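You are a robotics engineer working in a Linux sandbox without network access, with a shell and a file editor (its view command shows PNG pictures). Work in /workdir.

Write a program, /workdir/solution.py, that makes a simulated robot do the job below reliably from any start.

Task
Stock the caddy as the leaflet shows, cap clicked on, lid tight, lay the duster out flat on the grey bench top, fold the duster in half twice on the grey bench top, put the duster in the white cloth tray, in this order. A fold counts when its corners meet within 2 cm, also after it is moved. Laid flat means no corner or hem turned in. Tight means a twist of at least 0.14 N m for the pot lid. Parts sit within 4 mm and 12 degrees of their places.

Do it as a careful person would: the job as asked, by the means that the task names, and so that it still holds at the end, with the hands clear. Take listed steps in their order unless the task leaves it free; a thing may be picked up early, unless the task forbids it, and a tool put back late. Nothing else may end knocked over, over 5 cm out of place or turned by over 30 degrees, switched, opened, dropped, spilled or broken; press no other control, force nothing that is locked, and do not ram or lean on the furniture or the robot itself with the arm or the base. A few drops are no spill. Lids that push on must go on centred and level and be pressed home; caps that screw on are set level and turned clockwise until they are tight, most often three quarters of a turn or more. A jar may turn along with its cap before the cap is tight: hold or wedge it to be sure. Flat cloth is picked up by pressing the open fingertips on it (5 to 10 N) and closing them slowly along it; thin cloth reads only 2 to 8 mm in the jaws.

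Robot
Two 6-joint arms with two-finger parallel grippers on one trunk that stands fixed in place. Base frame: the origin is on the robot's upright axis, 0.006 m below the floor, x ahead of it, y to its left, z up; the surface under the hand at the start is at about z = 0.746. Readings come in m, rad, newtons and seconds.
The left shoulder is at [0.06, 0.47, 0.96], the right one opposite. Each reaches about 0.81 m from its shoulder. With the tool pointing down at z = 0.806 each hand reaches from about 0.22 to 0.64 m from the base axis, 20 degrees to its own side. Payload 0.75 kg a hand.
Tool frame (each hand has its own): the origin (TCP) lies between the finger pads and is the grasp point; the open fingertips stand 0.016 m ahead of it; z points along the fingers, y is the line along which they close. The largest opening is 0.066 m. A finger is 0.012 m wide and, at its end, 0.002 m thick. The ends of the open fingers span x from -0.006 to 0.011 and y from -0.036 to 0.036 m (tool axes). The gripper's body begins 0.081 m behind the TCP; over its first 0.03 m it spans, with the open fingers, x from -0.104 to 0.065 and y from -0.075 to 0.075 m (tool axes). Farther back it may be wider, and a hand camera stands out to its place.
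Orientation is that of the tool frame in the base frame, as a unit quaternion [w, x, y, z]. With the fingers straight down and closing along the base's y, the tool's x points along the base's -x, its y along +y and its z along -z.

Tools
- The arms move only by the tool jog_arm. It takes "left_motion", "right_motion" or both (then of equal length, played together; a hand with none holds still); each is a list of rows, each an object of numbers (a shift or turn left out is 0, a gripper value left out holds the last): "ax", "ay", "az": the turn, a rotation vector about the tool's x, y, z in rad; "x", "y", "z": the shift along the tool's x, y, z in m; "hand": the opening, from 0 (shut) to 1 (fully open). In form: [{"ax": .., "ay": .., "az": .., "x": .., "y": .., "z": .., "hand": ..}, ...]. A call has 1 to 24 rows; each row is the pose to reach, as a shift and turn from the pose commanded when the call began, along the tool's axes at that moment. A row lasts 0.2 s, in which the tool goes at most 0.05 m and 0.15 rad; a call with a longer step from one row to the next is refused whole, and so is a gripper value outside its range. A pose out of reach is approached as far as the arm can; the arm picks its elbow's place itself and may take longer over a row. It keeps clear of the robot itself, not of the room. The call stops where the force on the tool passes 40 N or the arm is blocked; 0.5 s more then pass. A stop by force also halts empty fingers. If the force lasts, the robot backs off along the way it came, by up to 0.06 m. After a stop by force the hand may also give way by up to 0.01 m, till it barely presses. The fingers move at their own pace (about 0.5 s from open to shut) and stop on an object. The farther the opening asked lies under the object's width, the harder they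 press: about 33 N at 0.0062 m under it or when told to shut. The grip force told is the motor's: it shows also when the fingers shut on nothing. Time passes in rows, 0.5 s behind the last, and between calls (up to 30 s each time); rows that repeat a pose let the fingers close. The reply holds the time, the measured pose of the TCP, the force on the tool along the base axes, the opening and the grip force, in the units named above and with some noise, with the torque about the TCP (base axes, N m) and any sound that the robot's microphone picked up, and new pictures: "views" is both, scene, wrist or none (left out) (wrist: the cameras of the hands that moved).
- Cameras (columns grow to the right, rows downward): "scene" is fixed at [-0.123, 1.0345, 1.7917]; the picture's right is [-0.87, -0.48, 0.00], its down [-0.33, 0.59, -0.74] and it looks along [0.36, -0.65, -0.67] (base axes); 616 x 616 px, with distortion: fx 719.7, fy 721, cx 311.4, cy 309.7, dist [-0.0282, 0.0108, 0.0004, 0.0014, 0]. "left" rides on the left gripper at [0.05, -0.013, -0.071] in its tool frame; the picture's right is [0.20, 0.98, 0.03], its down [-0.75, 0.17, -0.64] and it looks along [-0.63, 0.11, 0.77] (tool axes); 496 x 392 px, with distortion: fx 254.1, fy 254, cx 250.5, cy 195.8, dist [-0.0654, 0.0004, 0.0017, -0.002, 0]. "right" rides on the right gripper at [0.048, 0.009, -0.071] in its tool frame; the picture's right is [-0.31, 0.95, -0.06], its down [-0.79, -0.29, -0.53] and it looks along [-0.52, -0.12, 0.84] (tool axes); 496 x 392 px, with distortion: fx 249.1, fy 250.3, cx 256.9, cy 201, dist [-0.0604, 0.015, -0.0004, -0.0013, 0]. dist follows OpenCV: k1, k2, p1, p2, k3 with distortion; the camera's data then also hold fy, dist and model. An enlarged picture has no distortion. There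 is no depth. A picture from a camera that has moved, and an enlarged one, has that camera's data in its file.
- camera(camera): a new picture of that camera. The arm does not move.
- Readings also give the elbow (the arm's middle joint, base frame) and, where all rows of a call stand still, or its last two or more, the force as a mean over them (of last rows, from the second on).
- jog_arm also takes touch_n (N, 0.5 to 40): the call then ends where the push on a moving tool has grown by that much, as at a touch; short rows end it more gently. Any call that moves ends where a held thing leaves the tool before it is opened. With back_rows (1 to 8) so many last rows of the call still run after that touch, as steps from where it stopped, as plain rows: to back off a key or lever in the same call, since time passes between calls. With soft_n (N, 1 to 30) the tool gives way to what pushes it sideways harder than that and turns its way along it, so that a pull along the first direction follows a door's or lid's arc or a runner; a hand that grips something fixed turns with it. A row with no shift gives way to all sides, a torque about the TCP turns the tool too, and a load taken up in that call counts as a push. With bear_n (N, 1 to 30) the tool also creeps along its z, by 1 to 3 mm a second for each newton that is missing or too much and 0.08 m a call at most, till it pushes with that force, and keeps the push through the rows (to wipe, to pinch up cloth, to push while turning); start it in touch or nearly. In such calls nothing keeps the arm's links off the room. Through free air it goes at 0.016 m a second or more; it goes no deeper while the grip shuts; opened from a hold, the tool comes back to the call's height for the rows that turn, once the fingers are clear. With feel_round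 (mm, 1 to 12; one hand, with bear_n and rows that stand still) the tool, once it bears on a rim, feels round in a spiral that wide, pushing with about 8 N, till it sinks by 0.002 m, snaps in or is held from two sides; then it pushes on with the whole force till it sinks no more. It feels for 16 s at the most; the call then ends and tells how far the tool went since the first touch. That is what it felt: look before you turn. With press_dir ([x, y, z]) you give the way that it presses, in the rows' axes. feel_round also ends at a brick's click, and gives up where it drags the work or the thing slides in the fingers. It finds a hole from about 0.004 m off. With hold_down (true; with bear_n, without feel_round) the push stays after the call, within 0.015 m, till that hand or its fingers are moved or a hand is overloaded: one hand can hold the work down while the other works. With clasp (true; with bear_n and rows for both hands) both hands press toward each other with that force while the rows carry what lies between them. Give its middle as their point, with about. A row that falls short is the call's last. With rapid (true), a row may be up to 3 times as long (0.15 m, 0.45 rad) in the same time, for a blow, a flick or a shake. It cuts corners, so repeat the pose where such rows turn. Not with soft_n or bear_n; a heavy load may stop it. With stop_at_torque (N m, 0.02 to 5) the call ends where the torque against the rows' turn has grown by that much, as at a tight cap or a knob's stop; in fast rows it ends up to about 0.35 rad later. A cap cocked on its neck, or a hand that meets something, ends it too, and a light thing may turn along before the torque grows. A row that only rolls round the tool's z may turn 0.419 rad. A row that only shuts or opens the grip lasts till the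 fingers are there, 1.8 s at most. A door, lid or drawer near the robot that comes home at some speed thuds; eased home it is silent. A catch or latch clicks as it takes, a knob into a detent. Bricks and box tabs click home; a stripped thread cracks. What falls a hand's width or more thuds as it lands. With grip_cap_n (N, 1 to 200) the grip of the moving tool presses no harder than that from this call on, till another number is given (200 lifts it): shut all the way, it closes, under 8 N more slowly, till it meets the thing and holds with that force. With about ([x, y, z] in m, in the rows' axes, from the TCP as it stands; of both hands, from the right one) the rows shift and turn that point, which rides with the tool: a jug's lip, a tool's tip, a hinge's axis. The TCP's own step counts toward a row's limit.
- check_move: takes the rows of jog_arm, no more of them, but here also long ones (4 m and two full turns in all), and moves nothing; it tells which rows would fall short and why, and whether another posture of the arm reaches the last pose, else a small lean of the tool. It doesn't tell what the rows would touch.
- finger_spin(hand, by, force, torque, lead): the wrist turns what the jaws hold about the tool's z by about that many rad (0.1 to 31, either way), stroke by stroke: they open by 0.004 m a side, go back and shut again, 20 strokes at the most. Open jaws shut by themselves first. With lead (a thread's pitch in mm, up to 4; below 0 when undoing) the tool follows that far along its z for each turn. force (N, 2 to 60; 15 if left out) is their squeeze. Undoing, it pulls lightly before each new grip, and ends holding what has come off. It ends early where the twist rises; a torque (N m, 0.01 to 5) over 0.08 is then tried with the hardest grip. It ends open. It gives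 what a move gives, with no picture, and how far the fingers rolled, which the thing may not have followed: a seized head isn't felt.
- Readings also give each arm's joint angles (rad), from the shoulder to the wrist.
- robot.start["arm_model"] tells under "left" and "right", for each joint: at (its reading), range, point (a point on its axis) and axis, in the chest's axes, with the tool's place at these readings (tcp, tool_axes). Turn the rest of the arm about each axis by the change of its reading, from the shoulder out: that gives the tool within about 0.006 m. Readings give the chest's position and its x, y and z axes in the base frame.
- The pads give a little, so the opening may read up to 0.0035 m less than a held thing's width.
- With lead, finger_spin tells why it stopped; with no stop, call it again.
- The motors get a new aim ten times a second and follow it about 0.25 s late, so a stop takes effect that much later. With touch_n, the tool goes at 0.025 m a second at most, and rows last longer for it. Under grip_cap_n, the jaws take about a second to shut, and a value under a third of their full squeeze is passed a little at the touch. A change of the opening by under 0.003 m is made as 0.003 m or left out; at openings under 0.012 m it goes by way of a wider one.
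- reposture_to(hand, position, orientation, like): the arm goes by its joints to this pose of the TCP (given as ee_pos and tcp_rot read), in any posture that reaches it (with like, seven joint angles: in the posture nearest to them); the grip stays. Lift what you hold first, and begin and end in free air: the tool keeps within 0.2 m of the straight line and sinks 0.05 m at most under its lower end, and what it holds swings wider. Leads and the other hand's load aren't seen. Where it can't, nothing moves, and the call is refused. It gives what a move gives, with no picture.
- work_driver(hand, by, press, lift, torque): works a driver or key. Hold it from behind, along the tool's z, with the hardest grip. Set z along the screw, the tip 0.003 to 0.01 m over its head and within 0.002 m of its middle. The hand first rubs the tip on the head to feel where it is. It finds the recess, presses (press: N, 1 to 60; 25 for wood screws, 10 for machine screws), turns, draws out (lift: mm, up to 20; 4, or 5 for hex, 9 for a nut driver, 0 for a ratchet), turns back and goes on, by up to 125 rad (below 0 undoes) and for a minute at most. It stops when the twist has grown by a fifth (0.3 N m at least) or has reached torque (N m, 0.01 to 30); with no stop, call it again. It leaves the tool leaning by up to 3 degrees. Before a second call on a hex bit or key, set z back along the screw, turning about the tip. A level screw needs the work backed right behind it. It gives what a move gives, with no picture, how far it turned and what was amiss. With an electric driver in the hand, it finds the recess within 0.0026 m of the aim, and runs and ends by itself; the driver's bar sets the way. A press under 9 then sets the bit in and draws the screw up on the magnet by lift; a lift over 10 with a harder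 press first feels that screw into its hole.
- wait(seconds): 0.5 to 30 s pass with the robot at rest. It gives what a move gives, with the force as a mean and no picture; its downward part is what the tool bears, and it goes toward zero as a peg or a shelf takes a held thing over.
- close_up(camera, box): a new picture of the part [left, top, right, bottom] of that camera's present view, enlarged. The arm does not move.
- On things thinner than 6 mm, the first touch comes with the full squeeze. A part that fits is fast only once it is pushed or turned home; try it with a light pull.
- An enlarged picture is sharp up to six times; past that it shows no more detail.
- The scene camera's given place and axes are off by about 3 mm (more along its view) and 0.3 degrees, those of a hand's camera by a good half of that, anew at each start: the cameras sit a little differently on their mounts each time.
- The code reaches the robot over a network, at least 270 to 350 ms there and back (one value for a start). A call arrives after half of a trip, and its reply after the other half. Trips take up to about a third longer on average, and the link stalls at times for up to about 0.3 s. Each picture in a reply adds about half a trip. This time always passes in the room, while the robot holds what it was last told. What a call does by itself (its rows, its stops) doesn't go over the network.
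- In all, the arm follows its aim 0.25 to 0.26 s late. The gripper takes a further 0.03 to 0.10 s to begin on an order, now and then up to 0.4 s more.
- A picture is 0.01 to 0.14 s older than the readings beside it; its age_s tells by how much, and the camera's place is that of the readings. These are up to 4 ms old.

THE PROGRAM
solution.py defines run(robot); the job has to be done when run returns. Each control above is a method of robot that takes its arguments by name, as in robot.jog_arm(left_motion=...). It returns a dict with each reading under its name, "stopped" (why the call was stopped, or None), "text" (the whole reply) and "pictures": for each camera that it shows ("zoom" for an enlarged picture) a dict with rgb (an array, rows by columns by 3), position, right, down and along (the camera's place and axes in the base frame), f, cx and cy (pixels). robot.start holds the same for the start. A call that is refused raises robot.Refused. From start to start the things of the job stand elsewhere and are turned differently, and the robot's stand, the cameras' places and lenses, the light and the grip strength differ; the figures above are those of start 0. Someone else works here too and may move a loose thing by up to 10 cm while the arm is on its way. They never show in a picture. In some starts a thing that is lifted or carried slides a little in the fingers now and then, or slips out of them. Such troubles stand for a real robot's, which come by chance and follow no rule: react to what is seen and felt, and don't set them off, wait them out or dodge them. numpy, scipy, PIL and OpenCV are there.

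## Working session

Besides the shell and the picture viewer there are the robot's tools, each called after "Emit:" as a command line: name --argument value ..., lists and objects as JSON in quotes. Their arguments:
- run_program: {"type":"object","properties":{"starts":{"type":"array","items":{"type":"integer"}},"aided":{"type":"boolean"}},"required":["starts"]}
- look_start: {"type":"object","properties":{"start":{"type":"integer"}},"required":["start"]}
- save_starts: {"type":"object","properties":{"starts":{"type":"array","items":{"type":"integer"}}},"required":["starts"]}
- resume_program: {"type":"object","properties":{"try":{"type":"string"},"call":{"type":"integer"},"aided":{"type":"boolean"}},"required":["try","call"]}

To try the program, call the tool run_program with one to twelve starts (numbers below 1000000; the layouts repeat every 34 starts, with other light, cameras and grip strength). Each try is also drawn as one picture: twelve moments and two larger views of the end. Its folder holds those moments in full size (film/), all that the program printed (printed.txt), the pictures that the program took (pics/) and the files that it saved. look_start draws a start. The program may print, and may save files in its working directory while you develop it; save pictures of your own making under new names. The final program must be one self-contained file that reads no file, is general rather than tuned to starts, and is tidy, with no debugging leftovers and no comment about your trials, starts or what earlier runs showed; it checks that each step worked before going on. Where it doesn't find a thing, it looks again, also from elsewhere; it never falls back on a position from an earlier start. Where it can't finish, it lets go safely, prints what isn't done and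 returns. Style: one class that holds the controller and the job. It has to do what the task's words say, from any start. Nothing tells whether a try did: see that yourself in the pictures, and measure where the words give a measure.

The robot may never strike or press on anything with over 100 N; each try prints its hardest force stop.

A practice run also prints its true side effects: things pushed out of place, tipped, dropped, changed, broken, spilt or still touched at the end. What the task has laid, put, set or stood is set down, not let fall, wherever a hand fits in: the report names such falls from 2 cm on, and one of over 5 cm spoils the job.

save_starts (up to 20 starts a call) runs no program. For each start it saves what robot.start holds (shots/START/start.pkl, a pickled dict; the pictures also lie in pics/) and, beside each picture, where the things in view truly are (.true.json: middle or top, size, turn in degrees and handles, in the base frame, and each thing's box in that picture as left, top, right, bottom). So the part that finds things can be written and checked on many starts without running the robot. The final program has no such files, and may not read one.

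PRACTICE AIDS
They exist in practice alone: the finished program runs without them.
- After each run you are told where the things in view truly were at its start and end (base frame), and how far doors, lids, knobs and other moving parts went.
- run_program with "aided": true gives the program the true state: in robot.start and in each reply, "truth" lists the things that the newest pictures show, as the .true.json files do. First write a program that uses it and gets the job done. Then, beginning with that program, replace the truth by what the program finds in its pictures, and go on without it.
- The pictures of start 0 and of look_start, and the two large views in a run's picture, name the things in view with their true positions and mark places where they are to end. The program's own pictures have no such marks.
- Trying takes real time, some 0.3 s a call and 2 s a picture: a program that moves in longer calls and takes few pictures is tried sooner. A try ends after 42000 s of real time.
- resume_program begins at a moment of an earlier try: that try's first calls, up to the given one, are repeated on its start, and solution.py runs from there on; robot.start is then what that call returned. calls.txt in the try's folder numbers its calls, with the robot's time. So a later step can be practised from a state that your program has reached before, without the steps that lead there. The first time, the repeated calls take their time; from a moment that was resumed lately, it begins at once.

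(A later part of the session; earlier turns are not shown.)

```bash
cd /workdir && wc -l src/*.py && cat tmp/y3.py && cat dev/harness.py && cat build.py
```

```text
   294 src/10_head.py
   455 src/20_vision.py
   192 src/30_control.py
   108 src/35_plan.py
   234 src/40_look.py
   187 src/50_find.py
   532 src/60_stock.py
   765 src/70_cloth.py
    77 src/90_job.py
  2844 total
def experiment(j):
    V['limit']=2700
    if not j.seated:
        j.achieve(j.prepare,tries=3);j.home=j.place['caddy'];j.mark('cal')
        for n in SEATS:
            j.achieve(j.stock,n,tries=6)
            if n=='lid': j.achieve(j.tighten_lid,tries=2);j.mark('tight')
        j.park(j.caddy_corners());j.mark('stocked')
    if j.site is None: j.achieve(j.find_tray,tries=2);j.achieve(j.clear_site,tries=2);j.mark('site')
    j.achieve(j.fold_duster,tries=8);j.mark('folded');j.achieve(j.put_away,tries=2);j.mark('away');j.achieve(j.return_caddy,j.home,tries=2);j.mark('end')
import pickle, time, os, traceback
np.set_printoptions(suppress=True, linewidth=220, precision=2)
TRUE = dict(caddy='care caddy', can='spray can', pot='grease pot', oil='oil bottle', brush='wire brush', rod='brass rod', stone='polishing stone', cap='can cap', lid='pot lid', duster='duster', tray='white cloth tray', rest='tool rest', bench='grey bench top', leaflet='leaflet')
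V = {}
class Dev(Job):
    def __init__(self, robot, state=None):
        self.log = []; self.n = 0; self.truth = {t['name']: t for t in robot.start.get('truth', [])}; self.t0 = time.time()
        if state is None: Job.__init__(self, robot)
        else:
            self.__dict__.update(pickle.load(open(state, 'rb'))); self.robot = robot; self.now.update(robot.start); self.__dict__.setdefault('going', {h: np.zeros(6) for h in HANDS}); self.__dict__.setdefault('lost', {}); self.__dict__.setdefault('folds', 0); self.clicked = False; self.__dict__.setdefault('pulls', 0); self.__dict__.setdefault('turned_over', False); self.__dict__.setdefault('hangs', 0); self.__dict__.setdefault('smoothed', []); self.__dict__.setdefault('random', np.random.default_rng(0)); self.stocker = 'left'; self.__dict__.setdefault('mishaps', 0); self.__dict__.setdefault('lid_turn', 0); self.__dict__.setdefault('caddy_home', self.place['caddy']); self.grey = {(c, z): self.grey.get((c, z), self.grey.get(c)).copy() for c in self.wide for z in (False, True)}
    def call(self, control, **k):
        t = time.time(); aim = {h: self.aim[h].copy() for h in HANDS}
        r = Job.call(self, control, **k); self.n += 1
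        self.truth.update({t['name']: t for t in r.get('truth', [])})
        e = dict(n=self.n, control=control, args=k, reply={a: b for a, b in r.items() if a != 'pictures'}, real=time.time() - t, aim=aim, tool={h: self.tool(h) for h in HANDS}, q=dict(self.q))
        if 'camera' in k: e['frame'] = self.camera_frame(k['camera']); e['grey'] = self.grey[k['camera'], control == 'close_up'].copy()
        self.log.append(e)
        extra = [l for l in r['text'].split('\n') if not l.startswith(('time', 'left_', 'right_', 'chest', 'left joints', 'right joints', 'stops so far', 'stopped in')) and 'stops so far' not in l and 'of its own' not in l and l.strip() not in ('', 'taken')]
        if extra or r['stopped']: self.note('   >>', control, r['stopped'], '|', ' / '.join(extra))
        return r
    def note(self, *a):
        with open('notes.txt', 'a') as f: print(f"[{self.n} {self.now.get('time')}]", *[round(float(x), 4) if isinstance(x, (float, np.floating)) else x for x in a], file=f)
    def mark(self, name):
        d = {k: v for k, v in self.__dict__.items() if k not in ('robot', 'log', 't0')}; d['now'] = {k: v for k, v in self.now.items() if k != 'pictures'}
        pickle.dump(d, open(f'state_{self.n}_{name}.pkl', 'wb')); self.note('MARK', name, 'real', round(time.time() - self.t0), 'cpu', round(time.process_time()))
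        if name == 'seen' and not self.folds and time.time() - self.t0 > V.get('limit', 1e9): raise KeyError('time')
    def true(self, name):
        t = self.truth.get(TRUE[name]) or self.truth.get('cloth tray' if name == 'tray' else '')
        return t
    def adopt_truth(self, names=('can','pot','oil','cap','lid','tray','rest','leaflet')):
        c = self.true('caddy'); self.off = self.place['caddy'][:3, 3] - (np.array(c['centre']) - [0, 0, .015])
        for n in names:
            t = self.truth.get('cloth tray') if n == 'tray' else self.true(n)
            if t is None: continue
            p = np.array(t['centre']) + self.off; p[2] = self.level; R = about_z(np.radians(t.get('yaw', 0)))
            if n == 'leaflet': p = p - R @ [0, .085, 0]
            self.place[n] = pose(R, p)
    def to_true(self):
        c = self.caddy0; return pose(about_z(np.radians(c[0]['yaw'])), np.array(c[0]['centre']) - [0, 0, .015]) @ inverse(c[1])
    def miss(self, name, frame):
        if not hasattr(self, 'caddy0'): self.caddy0 = (self.true('caddy'), self.place['caddy'])
        t = self.truth.get('cloth tray') if name == 'tray' else self.true(name)
        if not t or not self.caddy0[0]: return ''
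        c = np.array(t['centre']); mine = carry(self.to_true(), self.extent(name, frame).mean(0))
        return 'vs truth', ((mine - c) * 1000).round(1).tolist(), t.get('yaw'), t.get('tilt')
    def draw(self, view, outline, frame, tag):
        im = (view['image'] * 150).clip(0, 255).astype(np.uint8)[..., ::-1].copy()
        for o, f in zip(*((outline, frame) if isinstance(outline, list) else ([outline], [frame]))):
            for e in o(carry(inverse(f), view['eye'])):
                for p in project(view, carry(f, e[0])): cv2.circle(im, tuple(int(v) for v in np.clip(p, -9, 9999) + .5), 1, (255, 0, 255), -1)
        cv2.imwrite(f'fit_{self.n:03d}_{len(os.listdir(".")):03d}_{tag}.jpg', im)
    def cloth_note(self, views, rim, tag='cloth'):
        d = self.true('duster'); c = np.r_[(rim.min(0) + rim.max(0))[:2] / 2, self.level]; H = .26; cell = .0013
        g = level_grid(c, H, cell)[::-1, ::-1].transpose(1, 0, 2); ims = [sample(v['image'], project(v, g)) for v in views]; im = (np.where((g[..., 1:2] > c[1]), ims[0], ims[-1]) * 150).clip(0, 255).astype(np.uint8)[..., ::-1].copy()
        P = lambda p: (int((H - p[1] + c[1]) / cell + .5), int((H - p[0] + c[0]) / cell + .5))
        for p in rim[::4]: im[min(P(p)[1], len(im) - 1), min(P(p)[0], len(im) - 1)] = (255, 0, 255)
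        for t, b, a, s in rim_corners(rim): cv2.putText(im, f'{s:.1f}', P(t - .012 * (a + b)), 0, .35, (255, 255, 255))
        box = rim_box(rim); own = []
        if d:
            own = carry(inverse(self.to_true()), np.array(d['own_corners']))
            for i, p in enumerate(own): cv2.circle(im, P(p), 2, (255, 0, 0), -1); cv2.putText(im, str(i), P(p), 0, .4, (255, 0, 0))
            own = ((own - self.level * UP) * 1000).round().astype(int).tolist()
        cv2.putText(im, f'{os.getcwd()[-11:]} {self.n} {d and d.get("lies_open")}', (3, 14), 0, .45, (255, 255, 255))
        cv2.imwrite(f'fit_{self.n:03d}_{tag}.jpg', im)
        self.note(tag, 'area', round(ring_area(rim) / .0972, 3), 'sides', (length(np.roll(box, -1, 0) - box) * 1000).round(), 'dent', round(1000 * length(even_ring(box)[:, None] - rim).min(1).max()), '|', d and (d.get('lies_open'), round(1000 * (d['top_z'] - self.caddy0[0]['centre'][2] + .015))), own, own and d['lies_open'] < .6 and ('GAP', [int(length(np.array(own[a]) - own[b])) for a, b in ((0, 3), (1, 2), (0, 1), (2, 3), (0, 2), (1, 3))]) or '')
    def own(self):
        d = self.true('duster')
        return d and ((carry(inverse(self.to_true()), np.array(d['own_corners'])) - self.level * UP) * 1000).round().astype(int).tolist()
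    def snap(self, tag, p, s=(.11, .11, .04)):
        if V.get('snap', 1): self.look('scene', p + box_corners(s)); self.note('   SNAP', tag, self.own(), [self.width(h) for h in HANDS], [int((self.tips(h)[2, 3] - self.level) * 1e3) for h in HANDS])
    def peek(self, h, *a):
        p, q = (carry(self.tool(k), hand_points(round(self.width(k), 3))) for k in HANDS)
        if V.get('snap', 1): self.look(h)
        self.note('   SNAP' if V.get('snap', 1) else '   peek', h, self.own(), self.width(h), round(length(p[:, None] - q).min() * 1000), self.force(h), *a)
    def done(self): pickle.dump(self.log, open('log.pkl', 'wb'))
def find_state(robot):
    import glob
    if not robot.start.get('time'): return None
    best = []
    for f in glob.glob('/workdir/runs/*/state_*.pkl'):
        if not any(k in f for k in globals().get('MARKS', ('stocked',))): continue
        now = pickle.load(open(f, 'rb'))['now']
        best.append((abs(now['time'] - robot.start['time']) * .002 + sum(length(np.array(now[h + '_ee_pos']) - robot.start[h + '_ee_pos']) for h in HANDS), -os.path.getmtime(f), f))
    open('notes.txt', 'a').write(f'STATE {min(best)}\n')
    return min(best)[2]
def run(robot):
    job = Dev(robot, globals().get('STATE') or find_state(robot))
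    try: experiment(job)
    except Exception: job.note(traceback.format_exc()); print(traceback.format_exc()[-600:])
    finally: job.done()
def next_variant():
    L = open('/workdir/tmp/queue.txt').read().strip().split('\n'); open('/workdir/tmp/queue.txt', 'w').write('\n'.join(L[1:] + L[:1]))
    open('notes.txt', 'a').write('VARIANT ' + L[0] + '\n'); return eval('dict(' + L[0] + ')')
def at_call(j, run, n):
    j.n = n
    for h in HANDS: j.q[h] = j.read_joints(h)
    j.aim = [e for e in pickle.load(open(f'/workdir/runs/{run}/log.pkl', 'rb')) if e['n'] == n + 1][0]['aim']
"""Join the source parts into solution.py; with an experiment file, add the development harness."""
import sys,glob,re
parts=''.join(open(f).read() for f in sorted(glob.glob('/workdir/src/[0-9]*.py')))
if len(sys.argv)>1:
    text=parts+'\n'+open('/workdir/dev/harness.py').read()
    open('/workdir/dev/lib.py','w').write(text)
    if sys.argv[1]!='-': open('/workdir/solution.py','w').write(text+'\n'+open(sys.argv[1]).read())
else:
    open('/workdir/solution.py','w').write(''.join(l for l in parts.splitlines(True) if not l.rstrip().endswith('#D')))
def lint():
    import ast,glob,collections,builtins
    t=ast.parse(''.join(open(f).read() for f in sorted(glob.glob('/workdir/src/[0-9]*.py'))))
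    cls=[n for n in t.body if isinstance(n,ast.ClassDef)][0];M={}
    for body in (t.body,cls.body):
        for k,c in collections.Counter(n.name for n in body if isinstance(n,ast.FunctionDef)).items():
            if c>1: print('DUPLICATE',k)
    M={n.name:n for n in cls.body if isinstance(n,ast.FunctionDef)}
    A=[n for n in ast.walk(cls) if isinstance(n,ast.Attribute) and isinstance(n.value,ast.Name) and n.value.id=='self']
    known=set(M)|{n.attr for n in A if isinstance(n.ctx,ast.Store)}|{'note','mark','snap','peek','true','draw','miss','own','cloth_note','n','to_true'}
    for k in {n.attr for n in A}-known: print('UNKNOWN',k)
    print('unused:',set(M)-{n.attr for n in A}-{'__init__'},{n.name for n in t.body if isinstance(n,ast.FunctionDef)}-{n.id for n in ast.walk(t) if isinstance(n,ast.Name)})
    for c in ast.walk(cls):
        if isinstance(c,ast.Call) and c.func in A and c.func.attr in M and not any(isinstance(a,ast.Starred) for a in c.args):
            f=M[c.func.attr];n=len(f.args.args)-(not f.decorator_list)
            if (len(c.args)>n and not f.args.vararg) or len(c.args)+len(c.keywords)<n-len(f.args.defaults): print('ARGS',c.func.attr,c.lineno)
lint()
```

```bash
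cd /workdir && cat src/10_head.py src/90_job.py
```

```text
"""Stock the mould care caddy, then spread, fold and put away the duster.

All lengths are in metres and all poses are 4 x 4 matrices.  The work frame is
the base frame as the scene camera sees it; both arms are calibrated into it by
looking at the caddy, whose shape is known.
"""
import functools
import itertools

import cv2
import numpy as np
from scipy import ndimage
from scipy.optimize import least_squares

EX, EY, UP = np.eye(3)
HANDS = ("left", "right")
OTHER = {"left": "right", "right": "left"}

# The arms.  The left one counts its three rolling joints the other way round.
SENSE = {"left": -1.0, "right": 1.0}
SHOULDER = {"left": np.array([0.06, 0.47, 0.96]), "right": np.array([0.06, -0.47, 0.96])}
UPPER_ARM, FOREARM, HAND_LENGTH, ELBOW_SET = 0.30586, 0.3, 0.19975, 0.19595
JOINTS = [0, 1, 3, 4, 5, 6]
JOINT_LOW = np.array([-2.2, -1.2, 0.5, -2.85, 0.22, -2.85])
JOINT_HIGH = np.array([2.2, 1.14, 2.72, 2.85, 2.0, 2.85])
SWEEP_RANGE = np.array([[-2.2, -1.2, 0.6, -2.92, 0.15, -2.92], [2.2, 1.18, 2.79, 2.92, 2.03, 2.92]])
JOINT_SPARE = np.array([0.5, 0.075, 0.15, 0.18, 0.15, 0.18])
FRICTION_LAG = np.array([0.0025, 0.012, 0.0075, 0.005, 0.004, 0.0035])
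GRAVITY_LAG = np.array([0.0, 0.01, 0.008, 0.0, 0.003, 0.0])
STIFFNESS = np.array([150.0, 265.0, 227.0, 78.0, 37.0, 10.0])
PLATFORM_EDGE, PLATFORM_TOP = 0.172, 0.885
OPENING = 0.066
TIP = 0.016
TIPS = np.array([0.003, 0.0, TIP])
PADS = np.array([0.003, 0.0, 0.01])

# The things.  Each has its origin in the middle of its foot and z along its axis.
BENCH_HEIGHT = 0.74
BENCH_SIZE = (1.18, 0.68)
TRAY_SIZE, TRAY_FLOOR = (0.24, 0.19, 0.025), 0.004
DUSTER_SIZE = np.array([0.272, 0.354, 0.0])
HEM_INSET = 0.03
ANY_WAY = np.array([[np.cos(angle), np.sin(angle), 0.0] for angle in np.arange(6) * np.pi / 6])
# The swing that sets the hanging duster down: the hands' lead over the landing place, and their height less the duster's.
SWING = [(-0.086, -0.002), (-0.026, -0.002), (0.034, -0.002), (-0.002, -0.029), (-0.038, -0.057), (-0.064, -0.093),
         (-0.082, -0.115), (-0.094, -0.129)]
SIDE_DEPTH = {"left": 0.022, "right": 0.016}
# The duster's rim with no, one and two folds: its least and most length and width, and its deepest dent.
FOLDED = [((0.343, 0.261), (0.374, 0.292), 0.013), ((0.338, 0.118), (0.37, 0.147), 0.018), ((0.16, 0.122), (0.19, 0.156), 0.018)]
REST_SIZE = (0.08, 0.13, 0.012)
REST_PLATE, REST_RAIL, RAIL_AT = (0.08, 0.13, 0.004), (0.008, 0.13, 0.012), 0.028
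LEAFLET_WIDTH = 0.42
LEAFLET_RISE = np.array([0.0, 0.146, 0.267])
CADDY_SIZE = (0.19, 0.096, 0.03)
BOXES = {"caddy": CADDY_SIZE, "tray": TRAY_SIZE, "rest": REST_SIZE, "duster": (0.19, 0.19, 0.055)}
HOLES = {"pot": (0.058, 0.018, 0.023), "oil": (-0.005, 0.018, 0.01485),
         "can": (-0.064, 0.018, 0.01835), "stone": (0.058, -0.031, 0.00935),
         "rod": (-0.005, -0.031, 0.00785), "brush": (-0.064, -0.031, 0.00835)}
RADIUS = {"can": 0.0175, "oil": 0.014, "pot": 0.022, "cap": 0.0175, "lid": 0.0235,
          "brush": 0.007, "rod": 0.006, "stone": 0.006}
HEIGHT = {"can": 0.101, "oil": 0.1, "pot": 0.052, "cap": 0.027, "lid": 0.0125,
          "brush": 0.112, "rod": 0.11, "stone": 0.1}
GRIP_AT = {"can": 0.064, "oil": 0.046, "pot": 0.037, "cap": 0.014, "lid": 0.009,
           "brush": 0.072, "rod": 0.086, "stone": 0.078}
TOW_AT = {"can": 0.054, "lid": 0.006}
LOW_GRIP_AT = {"brush": 0.038, "rod": 0.048, "stone": 0.042}
# The parts in the leaflet's order: their hole, and the heights of their foot when it
# is home, when it meets the rim and when it is clear of what it goes into or onto.
SEATS = {"can": ("can", 0.007, 0.03, 0.03), "oil": ("oil", 0.007, 0.03, 0.03),
         "pot": ("pot", 0.007, 0.03, 0.03), "cap": ("can", 0.087, 0.094, 0.108),
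         "lid": ("pot", 0.0535, 0.059, 0.059), "brush": ("brush", 0.007, 0.03, 0.03),
         "rod": ("rod", 0.007, 0.03, 0.03), "stone": ("stone", 0.007, 0.03, 0.03)}
STANDING = ("leaflet", "duster", "tray", "rest", "lid", "cap", "can", "oil", "pot")
LEANS = (0.0, 0.2, -0.2, 0.35, -0.4, 0.5, 0.65, 0.8, 0.95)
# Coloured bands: radius, from, to, colour, whether the lower and the upper face have it too.
BANDS = {"can": [(0.0176, 0.025, 0.074, "green", False, False), (0.005, 0.101, 0.101, "any", False, True)],
         "oil": [(0.014, 0.001, 0.058, "orange", True, True)],
         "pot": [(0.017, 0.052, 0.052, "yellow", False, True)],
         "cap": [(0.0175, 0.0, 0.0265, "green", True, True)],
         "lid": [(0.0235, 0.0, 0.012, "red", True, True)]}
# The bars: number of sides, length of the sided part, its colour.
BARS = {"brush": (8, 0.08, "red"), "rod": (6, 0.11, "brass"), "stone": (4, 0.1, "slate")}
NOZZLE = [(0.0078, 0.069, 0.078, "black", True, True), (0.0017, 0.088, 0.1, "black", False, True)]
POT_WALL = [(0.0216, 0.001, 0.036, "any", True, False)]
BRISTLES = [(0.0062, 0.086, 0.112, "brass", False, True)]
# Colours after white balance: hue and its tolerance in degrees, least saturation.
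HUES = {"blue": (216, 26, 0.28), "green": (136, 32, 0.2), "red": (1, 22, 0.33),
        "orange": (28, 19, 0.38), "yellow": (42, 21, 0.21), "wood": (34, 24, 0.2), "brass": (42, 21, 0.56),
        "cloth": (38, 30, 0.3)}
LOOK_ALIKES = (("can", "cap"), ("oil", "pot", "rest", "rod"), ("pot", "duster"), ("lid", "brush"))


# ---------------------------------------------------------------- geometry

def unit(v):
    v = np.asarray(v, float)
    return v / (np.linalg.norm(v, axis=-1, keepdims=True) + 1e-12)


def length(v):
    return np.linalg.norm(v, axis=-1)


def flat(v):
    return np.asarray(v) * [1.0, 1.0, 0.0]


def bearing(v):
    return np.arctan2(v[1], v[0])


def heading(angle):
    return np.stack([np.cos(angle), np.sin(angle), np.zeros_like(angle, float)], -1)


def wrap(angle):
    return (angle + np.pi) % (2 * np.pi) - np.pi


def ramp(value, start, end):
    return np.clip((value - start) / (end - start), 0.0, 1.0)


def turn(vector):
    return cv2.Rodrigues(np.array(vector, float))[0]


def turn_vector(rotation):
    axis = (rotation - rotation.T)[[2, 0, 1], [1, 2, 0]] / 2
    cosine = (np.trace(rotation) - 1) / 2
    if cosine < -0.9:
        return cv2.Rodrigues(np.array(rotation))[0].ravel()
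    return unit(axis) * np.arctan2(length(axis), cosine) if length(axis) > 1e-4 else axis


def about_z(angle):
    c, s = np.cos(angle), np.sin(angle)
    return np.array([[c, -s, 0.0], [s, c, 0.0], [0.0, 0.0, 1.0]])


def about_y(angle):
    c, s = np.cos(angle), np.sin(angle)
    return np.array([[c, 0.0, s], [0.0, 1.0, 0.0], [-s, 0.0, c]])


def swing(start, end):
    """The shortest rotation that takes one direction to another."""
    axis = np.cross(unit(start), unit(end))
    return turn(unit(axis) * np.arctan2(length(axis), unit(start) @ unit(end)))


def pose(rotation, place):
    result = np.eye(4)
    result[:3, :3], result[:3, 3] = rotation, place
    return result


def inverse(frame):
    return pose(frame[:3, :3].T, -frame[:3, 3] @ frame[:3, :3])


def carry(frame, points):
    return np.asarray(points) @ frame[:3, :3].T + frame[:3, 3]


def shifted(frame, by):
    return pose(frame[:3, :3], frame[:3, 3] + by)


def hinge(rotation, pivot):
    return pose(rotation, pivot - rotation @ pivot)


def nudge(six):
    return pose(turn(six[:3]), six[3:6])


def six_of(frame):
    return np.r_[turn_vector(frame[:3, :3]), frame[:3, 3]]


def between(start, end, part):
    return start @ nudge(part * six_of(inverse(start) @ end))


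def pointing_down(yaw, lean=0.0, toward=None):
    """A tool orientation: the camera faces along yaw, the fingers lean toward a bearing."""
    side = np.cross(heading(yaw if toward is None else toward), UP)
    return turn(lean * side) @ about_z(yaw) @ np.diag([-1.0, 1.0, -1.0])


def box_corners(size):
    """The corners of a box that stands on the origin, the upper four first, clockwise."""
    signs = [(1, 1), (1, -1), (-1, -1), (-1, 1)]
    return np.array([[x / 2, y / 2, z] for z in (1, 0) for x, y in signs]) * size


def segment_gap(points, start, end):
    along = end - start
    part = np.clip(((points - start) * along).sum(-1) / ((along ** 2).sum(-1) + 1e-12), 0, 1)
    return length(points - start - part[..., None] * along)


def arm_frames(hand, q):
    """The elbow's place and the tool's pose at these joint angles."""
    sense = SENSE[hand]
    waist = about_z(sense * q[0])
    forearm = waist @ about_y(q[1] + q[2])
    tool = forearm @ about_z(sense * q[3]) @ about_y(q[4]) @ about_z(sense * q[5])
    elbow = SHOULDER[hand] + UPPER_ARM * waist @ about_y(q[1] + ELBOW_SET)[:, 2]
    return elbow, pose(tool, elbow + FOREARM * forearm[:, 2] + HAND_LENGTH * tool[:, 2])


def forward(hand, q):
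    return arm_frames(hand, q)[1]


def backward(hand, tool):
    """Joint angles for a tool pose, elbow up; out of reach the arm comes out straight."""
    sense = SENSE[hand]
    wrist = tool[:3, 3] - HAND_LENGTH * tool[:3, 2] - SHOULDER[hand]
    cosine = (wrist @ wrist - UPPER_ARM ** 2 - FOREARM ** 2) / (2 * UPPER_ARM * FOREARM)
    bend = np.arccos(min(max(cosine, -1.0), 1.0))
    rise = (np.arctan2(np.hypot(wrist[0], wrist[1]), wrist[2])
            - np.arctan2(FOREARM * np.sin(bend), UPPER_ARM + FOREARM * np.cos(bend)))
    rest = (about_z(bearing(wrist)) @ about_y(rise + bend)).T @ tool[:3, :3]
    return np.array([sense * bearing(wrist), rise - ELBOW_SET, bend + ELBOW_SET,
                     sense * bearing(rest[:, 2]), np.arccos(min(max(rest[2, 2], -1.0), 1.0)),
                     sense * np.arctan2(rest[2, 1], -rest[2, 0])])


def joint_rates(hand, q, point=(0.0, 0.0, 0.0)):
    """How the tool turns, and a point that rides with it moves, with each joint."""
    here = forward(hand, q)
    moved = [forward(hand, q + 1e-5 * step) for step in np.eye(6)]
    return np.array([np.r_[turn_vector(tool[:3, :3] @ here[:3, :3].T), carry(tool, point) - carry(here, point)]
                     for tool in moved]).T / 1e-5


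def joint_room(q):
    """How far a posture stays inside the range that the arm works well in."""
    return min((q - JOINT_LOW).min(), (JOINT_HIGH - q).min())


@functools.lru_cache(maxsize=None)
def hand_points(width):
    """Points on the hand's surface, in tool axes, at this opening."""
    sections = np.array([(-0.06, -0.026, 0.027, 0.007, 0.028), (-0.04, -0.026, 0.027, 0.007, 0.026),
                         (-0.02, -0.017, 0.016, 0.004, 0.019), (-0.003, -0.009, 0.012, 0.0, 0.01),
                         (0.007, -0.005, 0.01, 0.0, 0.005), (TIP, 0.0, 0.007, 0.0, 0.002)])
    half = []
    for z in np.arange(TIP, -0.06, -0.0065):
        back, front, inner, outer = (np.interp(z, sections[:, 0], column) for column in sections.T[1:])
        half += [(x, width / 2 + outer, z) for x in np.linspace(back, front, int((front - back) / 0.008) + 2)]
        half += [(x, width / 2 + y, z) for x in (back, front) for y in (inner, (inner + outer) / 2)]
    half += itertools.product((-0.022, 0.0, 0.022), (0.0, 0.025, 0.05, 0.076), (-0.073, -0.098))
    half += itertools.product((0.045, 0.064), (0.0, 0.027), (-0.072, -0.09))
    half += [(x, y, z) for y in (0.0, 0.025) for x, z in
             [(-0.04, -0.086), (-0.07, -0.112), (-0.09, -0.103), (-0.106, -0.096), (-0.116, -0.118),
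              (-0.075, -0.137), (-0.035, -0.17), (0.03, -0.17)]]
    return np.vstack([half, np.array(half) * [1, -1, 1]])


def grip_of(along, lean, ahead=0.0):
    """The pose in the tool's frame of a thing that is held so far from its foot, at this lean."""
    rotation = about_y(lean) @ np.diag([-1.0, 1.0, -1.0])
    return pose(rotation, PADS + ahead * UP - along * rotation[:, 2])


def body_points(name):
    """Points on the surface of a round thing."""
    ring = RADIUS[name] * heading(np.arange(8) * np.pi / 4)
    return np.vstack([ring + part * HEIGHT[name] * UP for part in (0.0, 0.25, 0.5, 0.75, 1.0)])


def distance_to(name, frame, points):
    """How far points are from a thing; below zero inside it."""
    x, y, z = carry(inverse(frame), points).T
    if name in RADIUS:
        radius = RADIUS[name] + 0.001 * (name in BARS)
        if name == "oil":
            radius = np.interp(z, (0.06, 0.072, 0.081, 0.084), (radius, 0.009, 0.009, 0.005))
        gaps = [np.hypot(x, y) - radius, z - HEIGHT[name], -z]
    elif name == "leaflet":
        slope = unit(LEAFLET_RISE)
        gaps = [np.abs(x) - LEAFLET_WIDTH / 2, z * slope[1] - y * slope[2] - 0.005, z - LEAFLET_RISE[2]]
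    else:
        size = BOXES[name]
        gaps = [np.abs(x) - size[0] / 2, np.abs(y) - size[1] / 2, z - size[2]]
        if name == "rest":
            gaps[2] = np.clip(np.abs(np.abs(x) - RAIL_AT) - REST_RAIL[0] / 2, gaps[2], z - REST_PLATE[2])
        elif name == "tray":
            gaps[2] = np.clip(-np.maximum(*gaps[:2]) - 0.004, gaps[2], z - 0.004)
    return np.linalg.norm(np.maximum(gaps, 0), axis=0) + np.minimum(np.max(gaps, 0), 0)

    # ------------------------------------------------------------ the job

    def recover(self):
        """After a mishap: note what the hands have lost, and raise them."""
        self.call("wait", seconds=1.0)
        if self.site is not None:
            self.shed_duster()
        for hand in HANDS:
            if self.held[hand] and not self.holds(hand, self.held[hand][0]):
                self.lost[self.held[hand][0]] = flat(self.load_pose(hand)[:3, 3]) + self.level * UP
                self.held[hand] = None
            if not self.held[hand]:
                self.set_jaws(hand, self.width(hand) + 0.012)
            tool = self.tool(hand)
            tips = carry(tool, TIPS)
            if tips[2] < self.level + 0.15:
                self.slide(hand, self.within_reach(hand, tool[:3, :3], flat(tips) + (self.level + 0.17) * UP))
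        if "caddy" in self.lost:
            self.refind_caddy()
            del self.lost["caddy"]

    def achieve(self, step, *arguments, tries=8):
        """Do a step, again if something goes wrong."""
        for self.mishaps in range(tries):
            try:
                if self.mishaps:
                    self.recover()
                return step(*arguments)
            except (RuntimeError, self.robot.Refused) as error:
                self.note('FAILED', step.__name__, arguments, error)  #D
                trouble = error
        raise RuntimeError(trouble)

    def prepare(self):
        """Find the things and calibrate the arms."""
        self.find_caddy()
        self.find_bench()
        self.survey(STANDING, self.bench[:3, 3], 1)
        for hand in (OTHER[self.stocker], self.stocker):
            self.travel(OTHER[hand], self.resting_posture(OTHER[hand], away_from=self.caddy_corners() + 0.2 * UP))
            if not self.calibrate(hand):
                raise RuntimeError(f"the {hand} hand's camera doesn't see the caddy")
        if self.refind_caddy() > 0.004:
            raise RuntimeError("the caddy was moved")
        missing = [name for name in STANDING if name not in self.place]
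        if missing:
            self.survey(missing, self.place["caddy"][:3, 3] / 2 + self.bench[:3, 3] / 2 - 0.1 * EX, 8)

    def locate(self, name):
        """Find a thing whose place is not known."""
        near = self.lost.get(name, self.bench[:3, 3])
        if name in BARS:
            if name not in self.lost and "rest" not in self.place:
                self.locate("rest")
            near = self.lost.pop(name, None)
            self.find_bars([bar for bar in BARS if bar not in self.seated],
                           self.place["rest"][:3, 3] if near is None else near)
        else:
            self.survey([name], near, 9 + 5 * self.mishaps)
        if name not in self.place:
            raise RuntimeError(f"the {name} was not found")

    def stock(self, name):
        hand, helper = self.stocker, OTHER[self.stocker]
        for _ in range(8):
            if name in self.seated:
                return self.check_seat(name)
            if self.held[hand]:
                self.fit_in(hand)
            elif self.held[helper]:
                (self.hand_over if name in BARS else self.put_aside)(helper)
            elif name in self.place:
                (self.fetch_bar if name in BARS else self.fetch)(name)
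            else:
                self.locate(name)
        raise RuntimeError(f"the {name} is not in its place")
```

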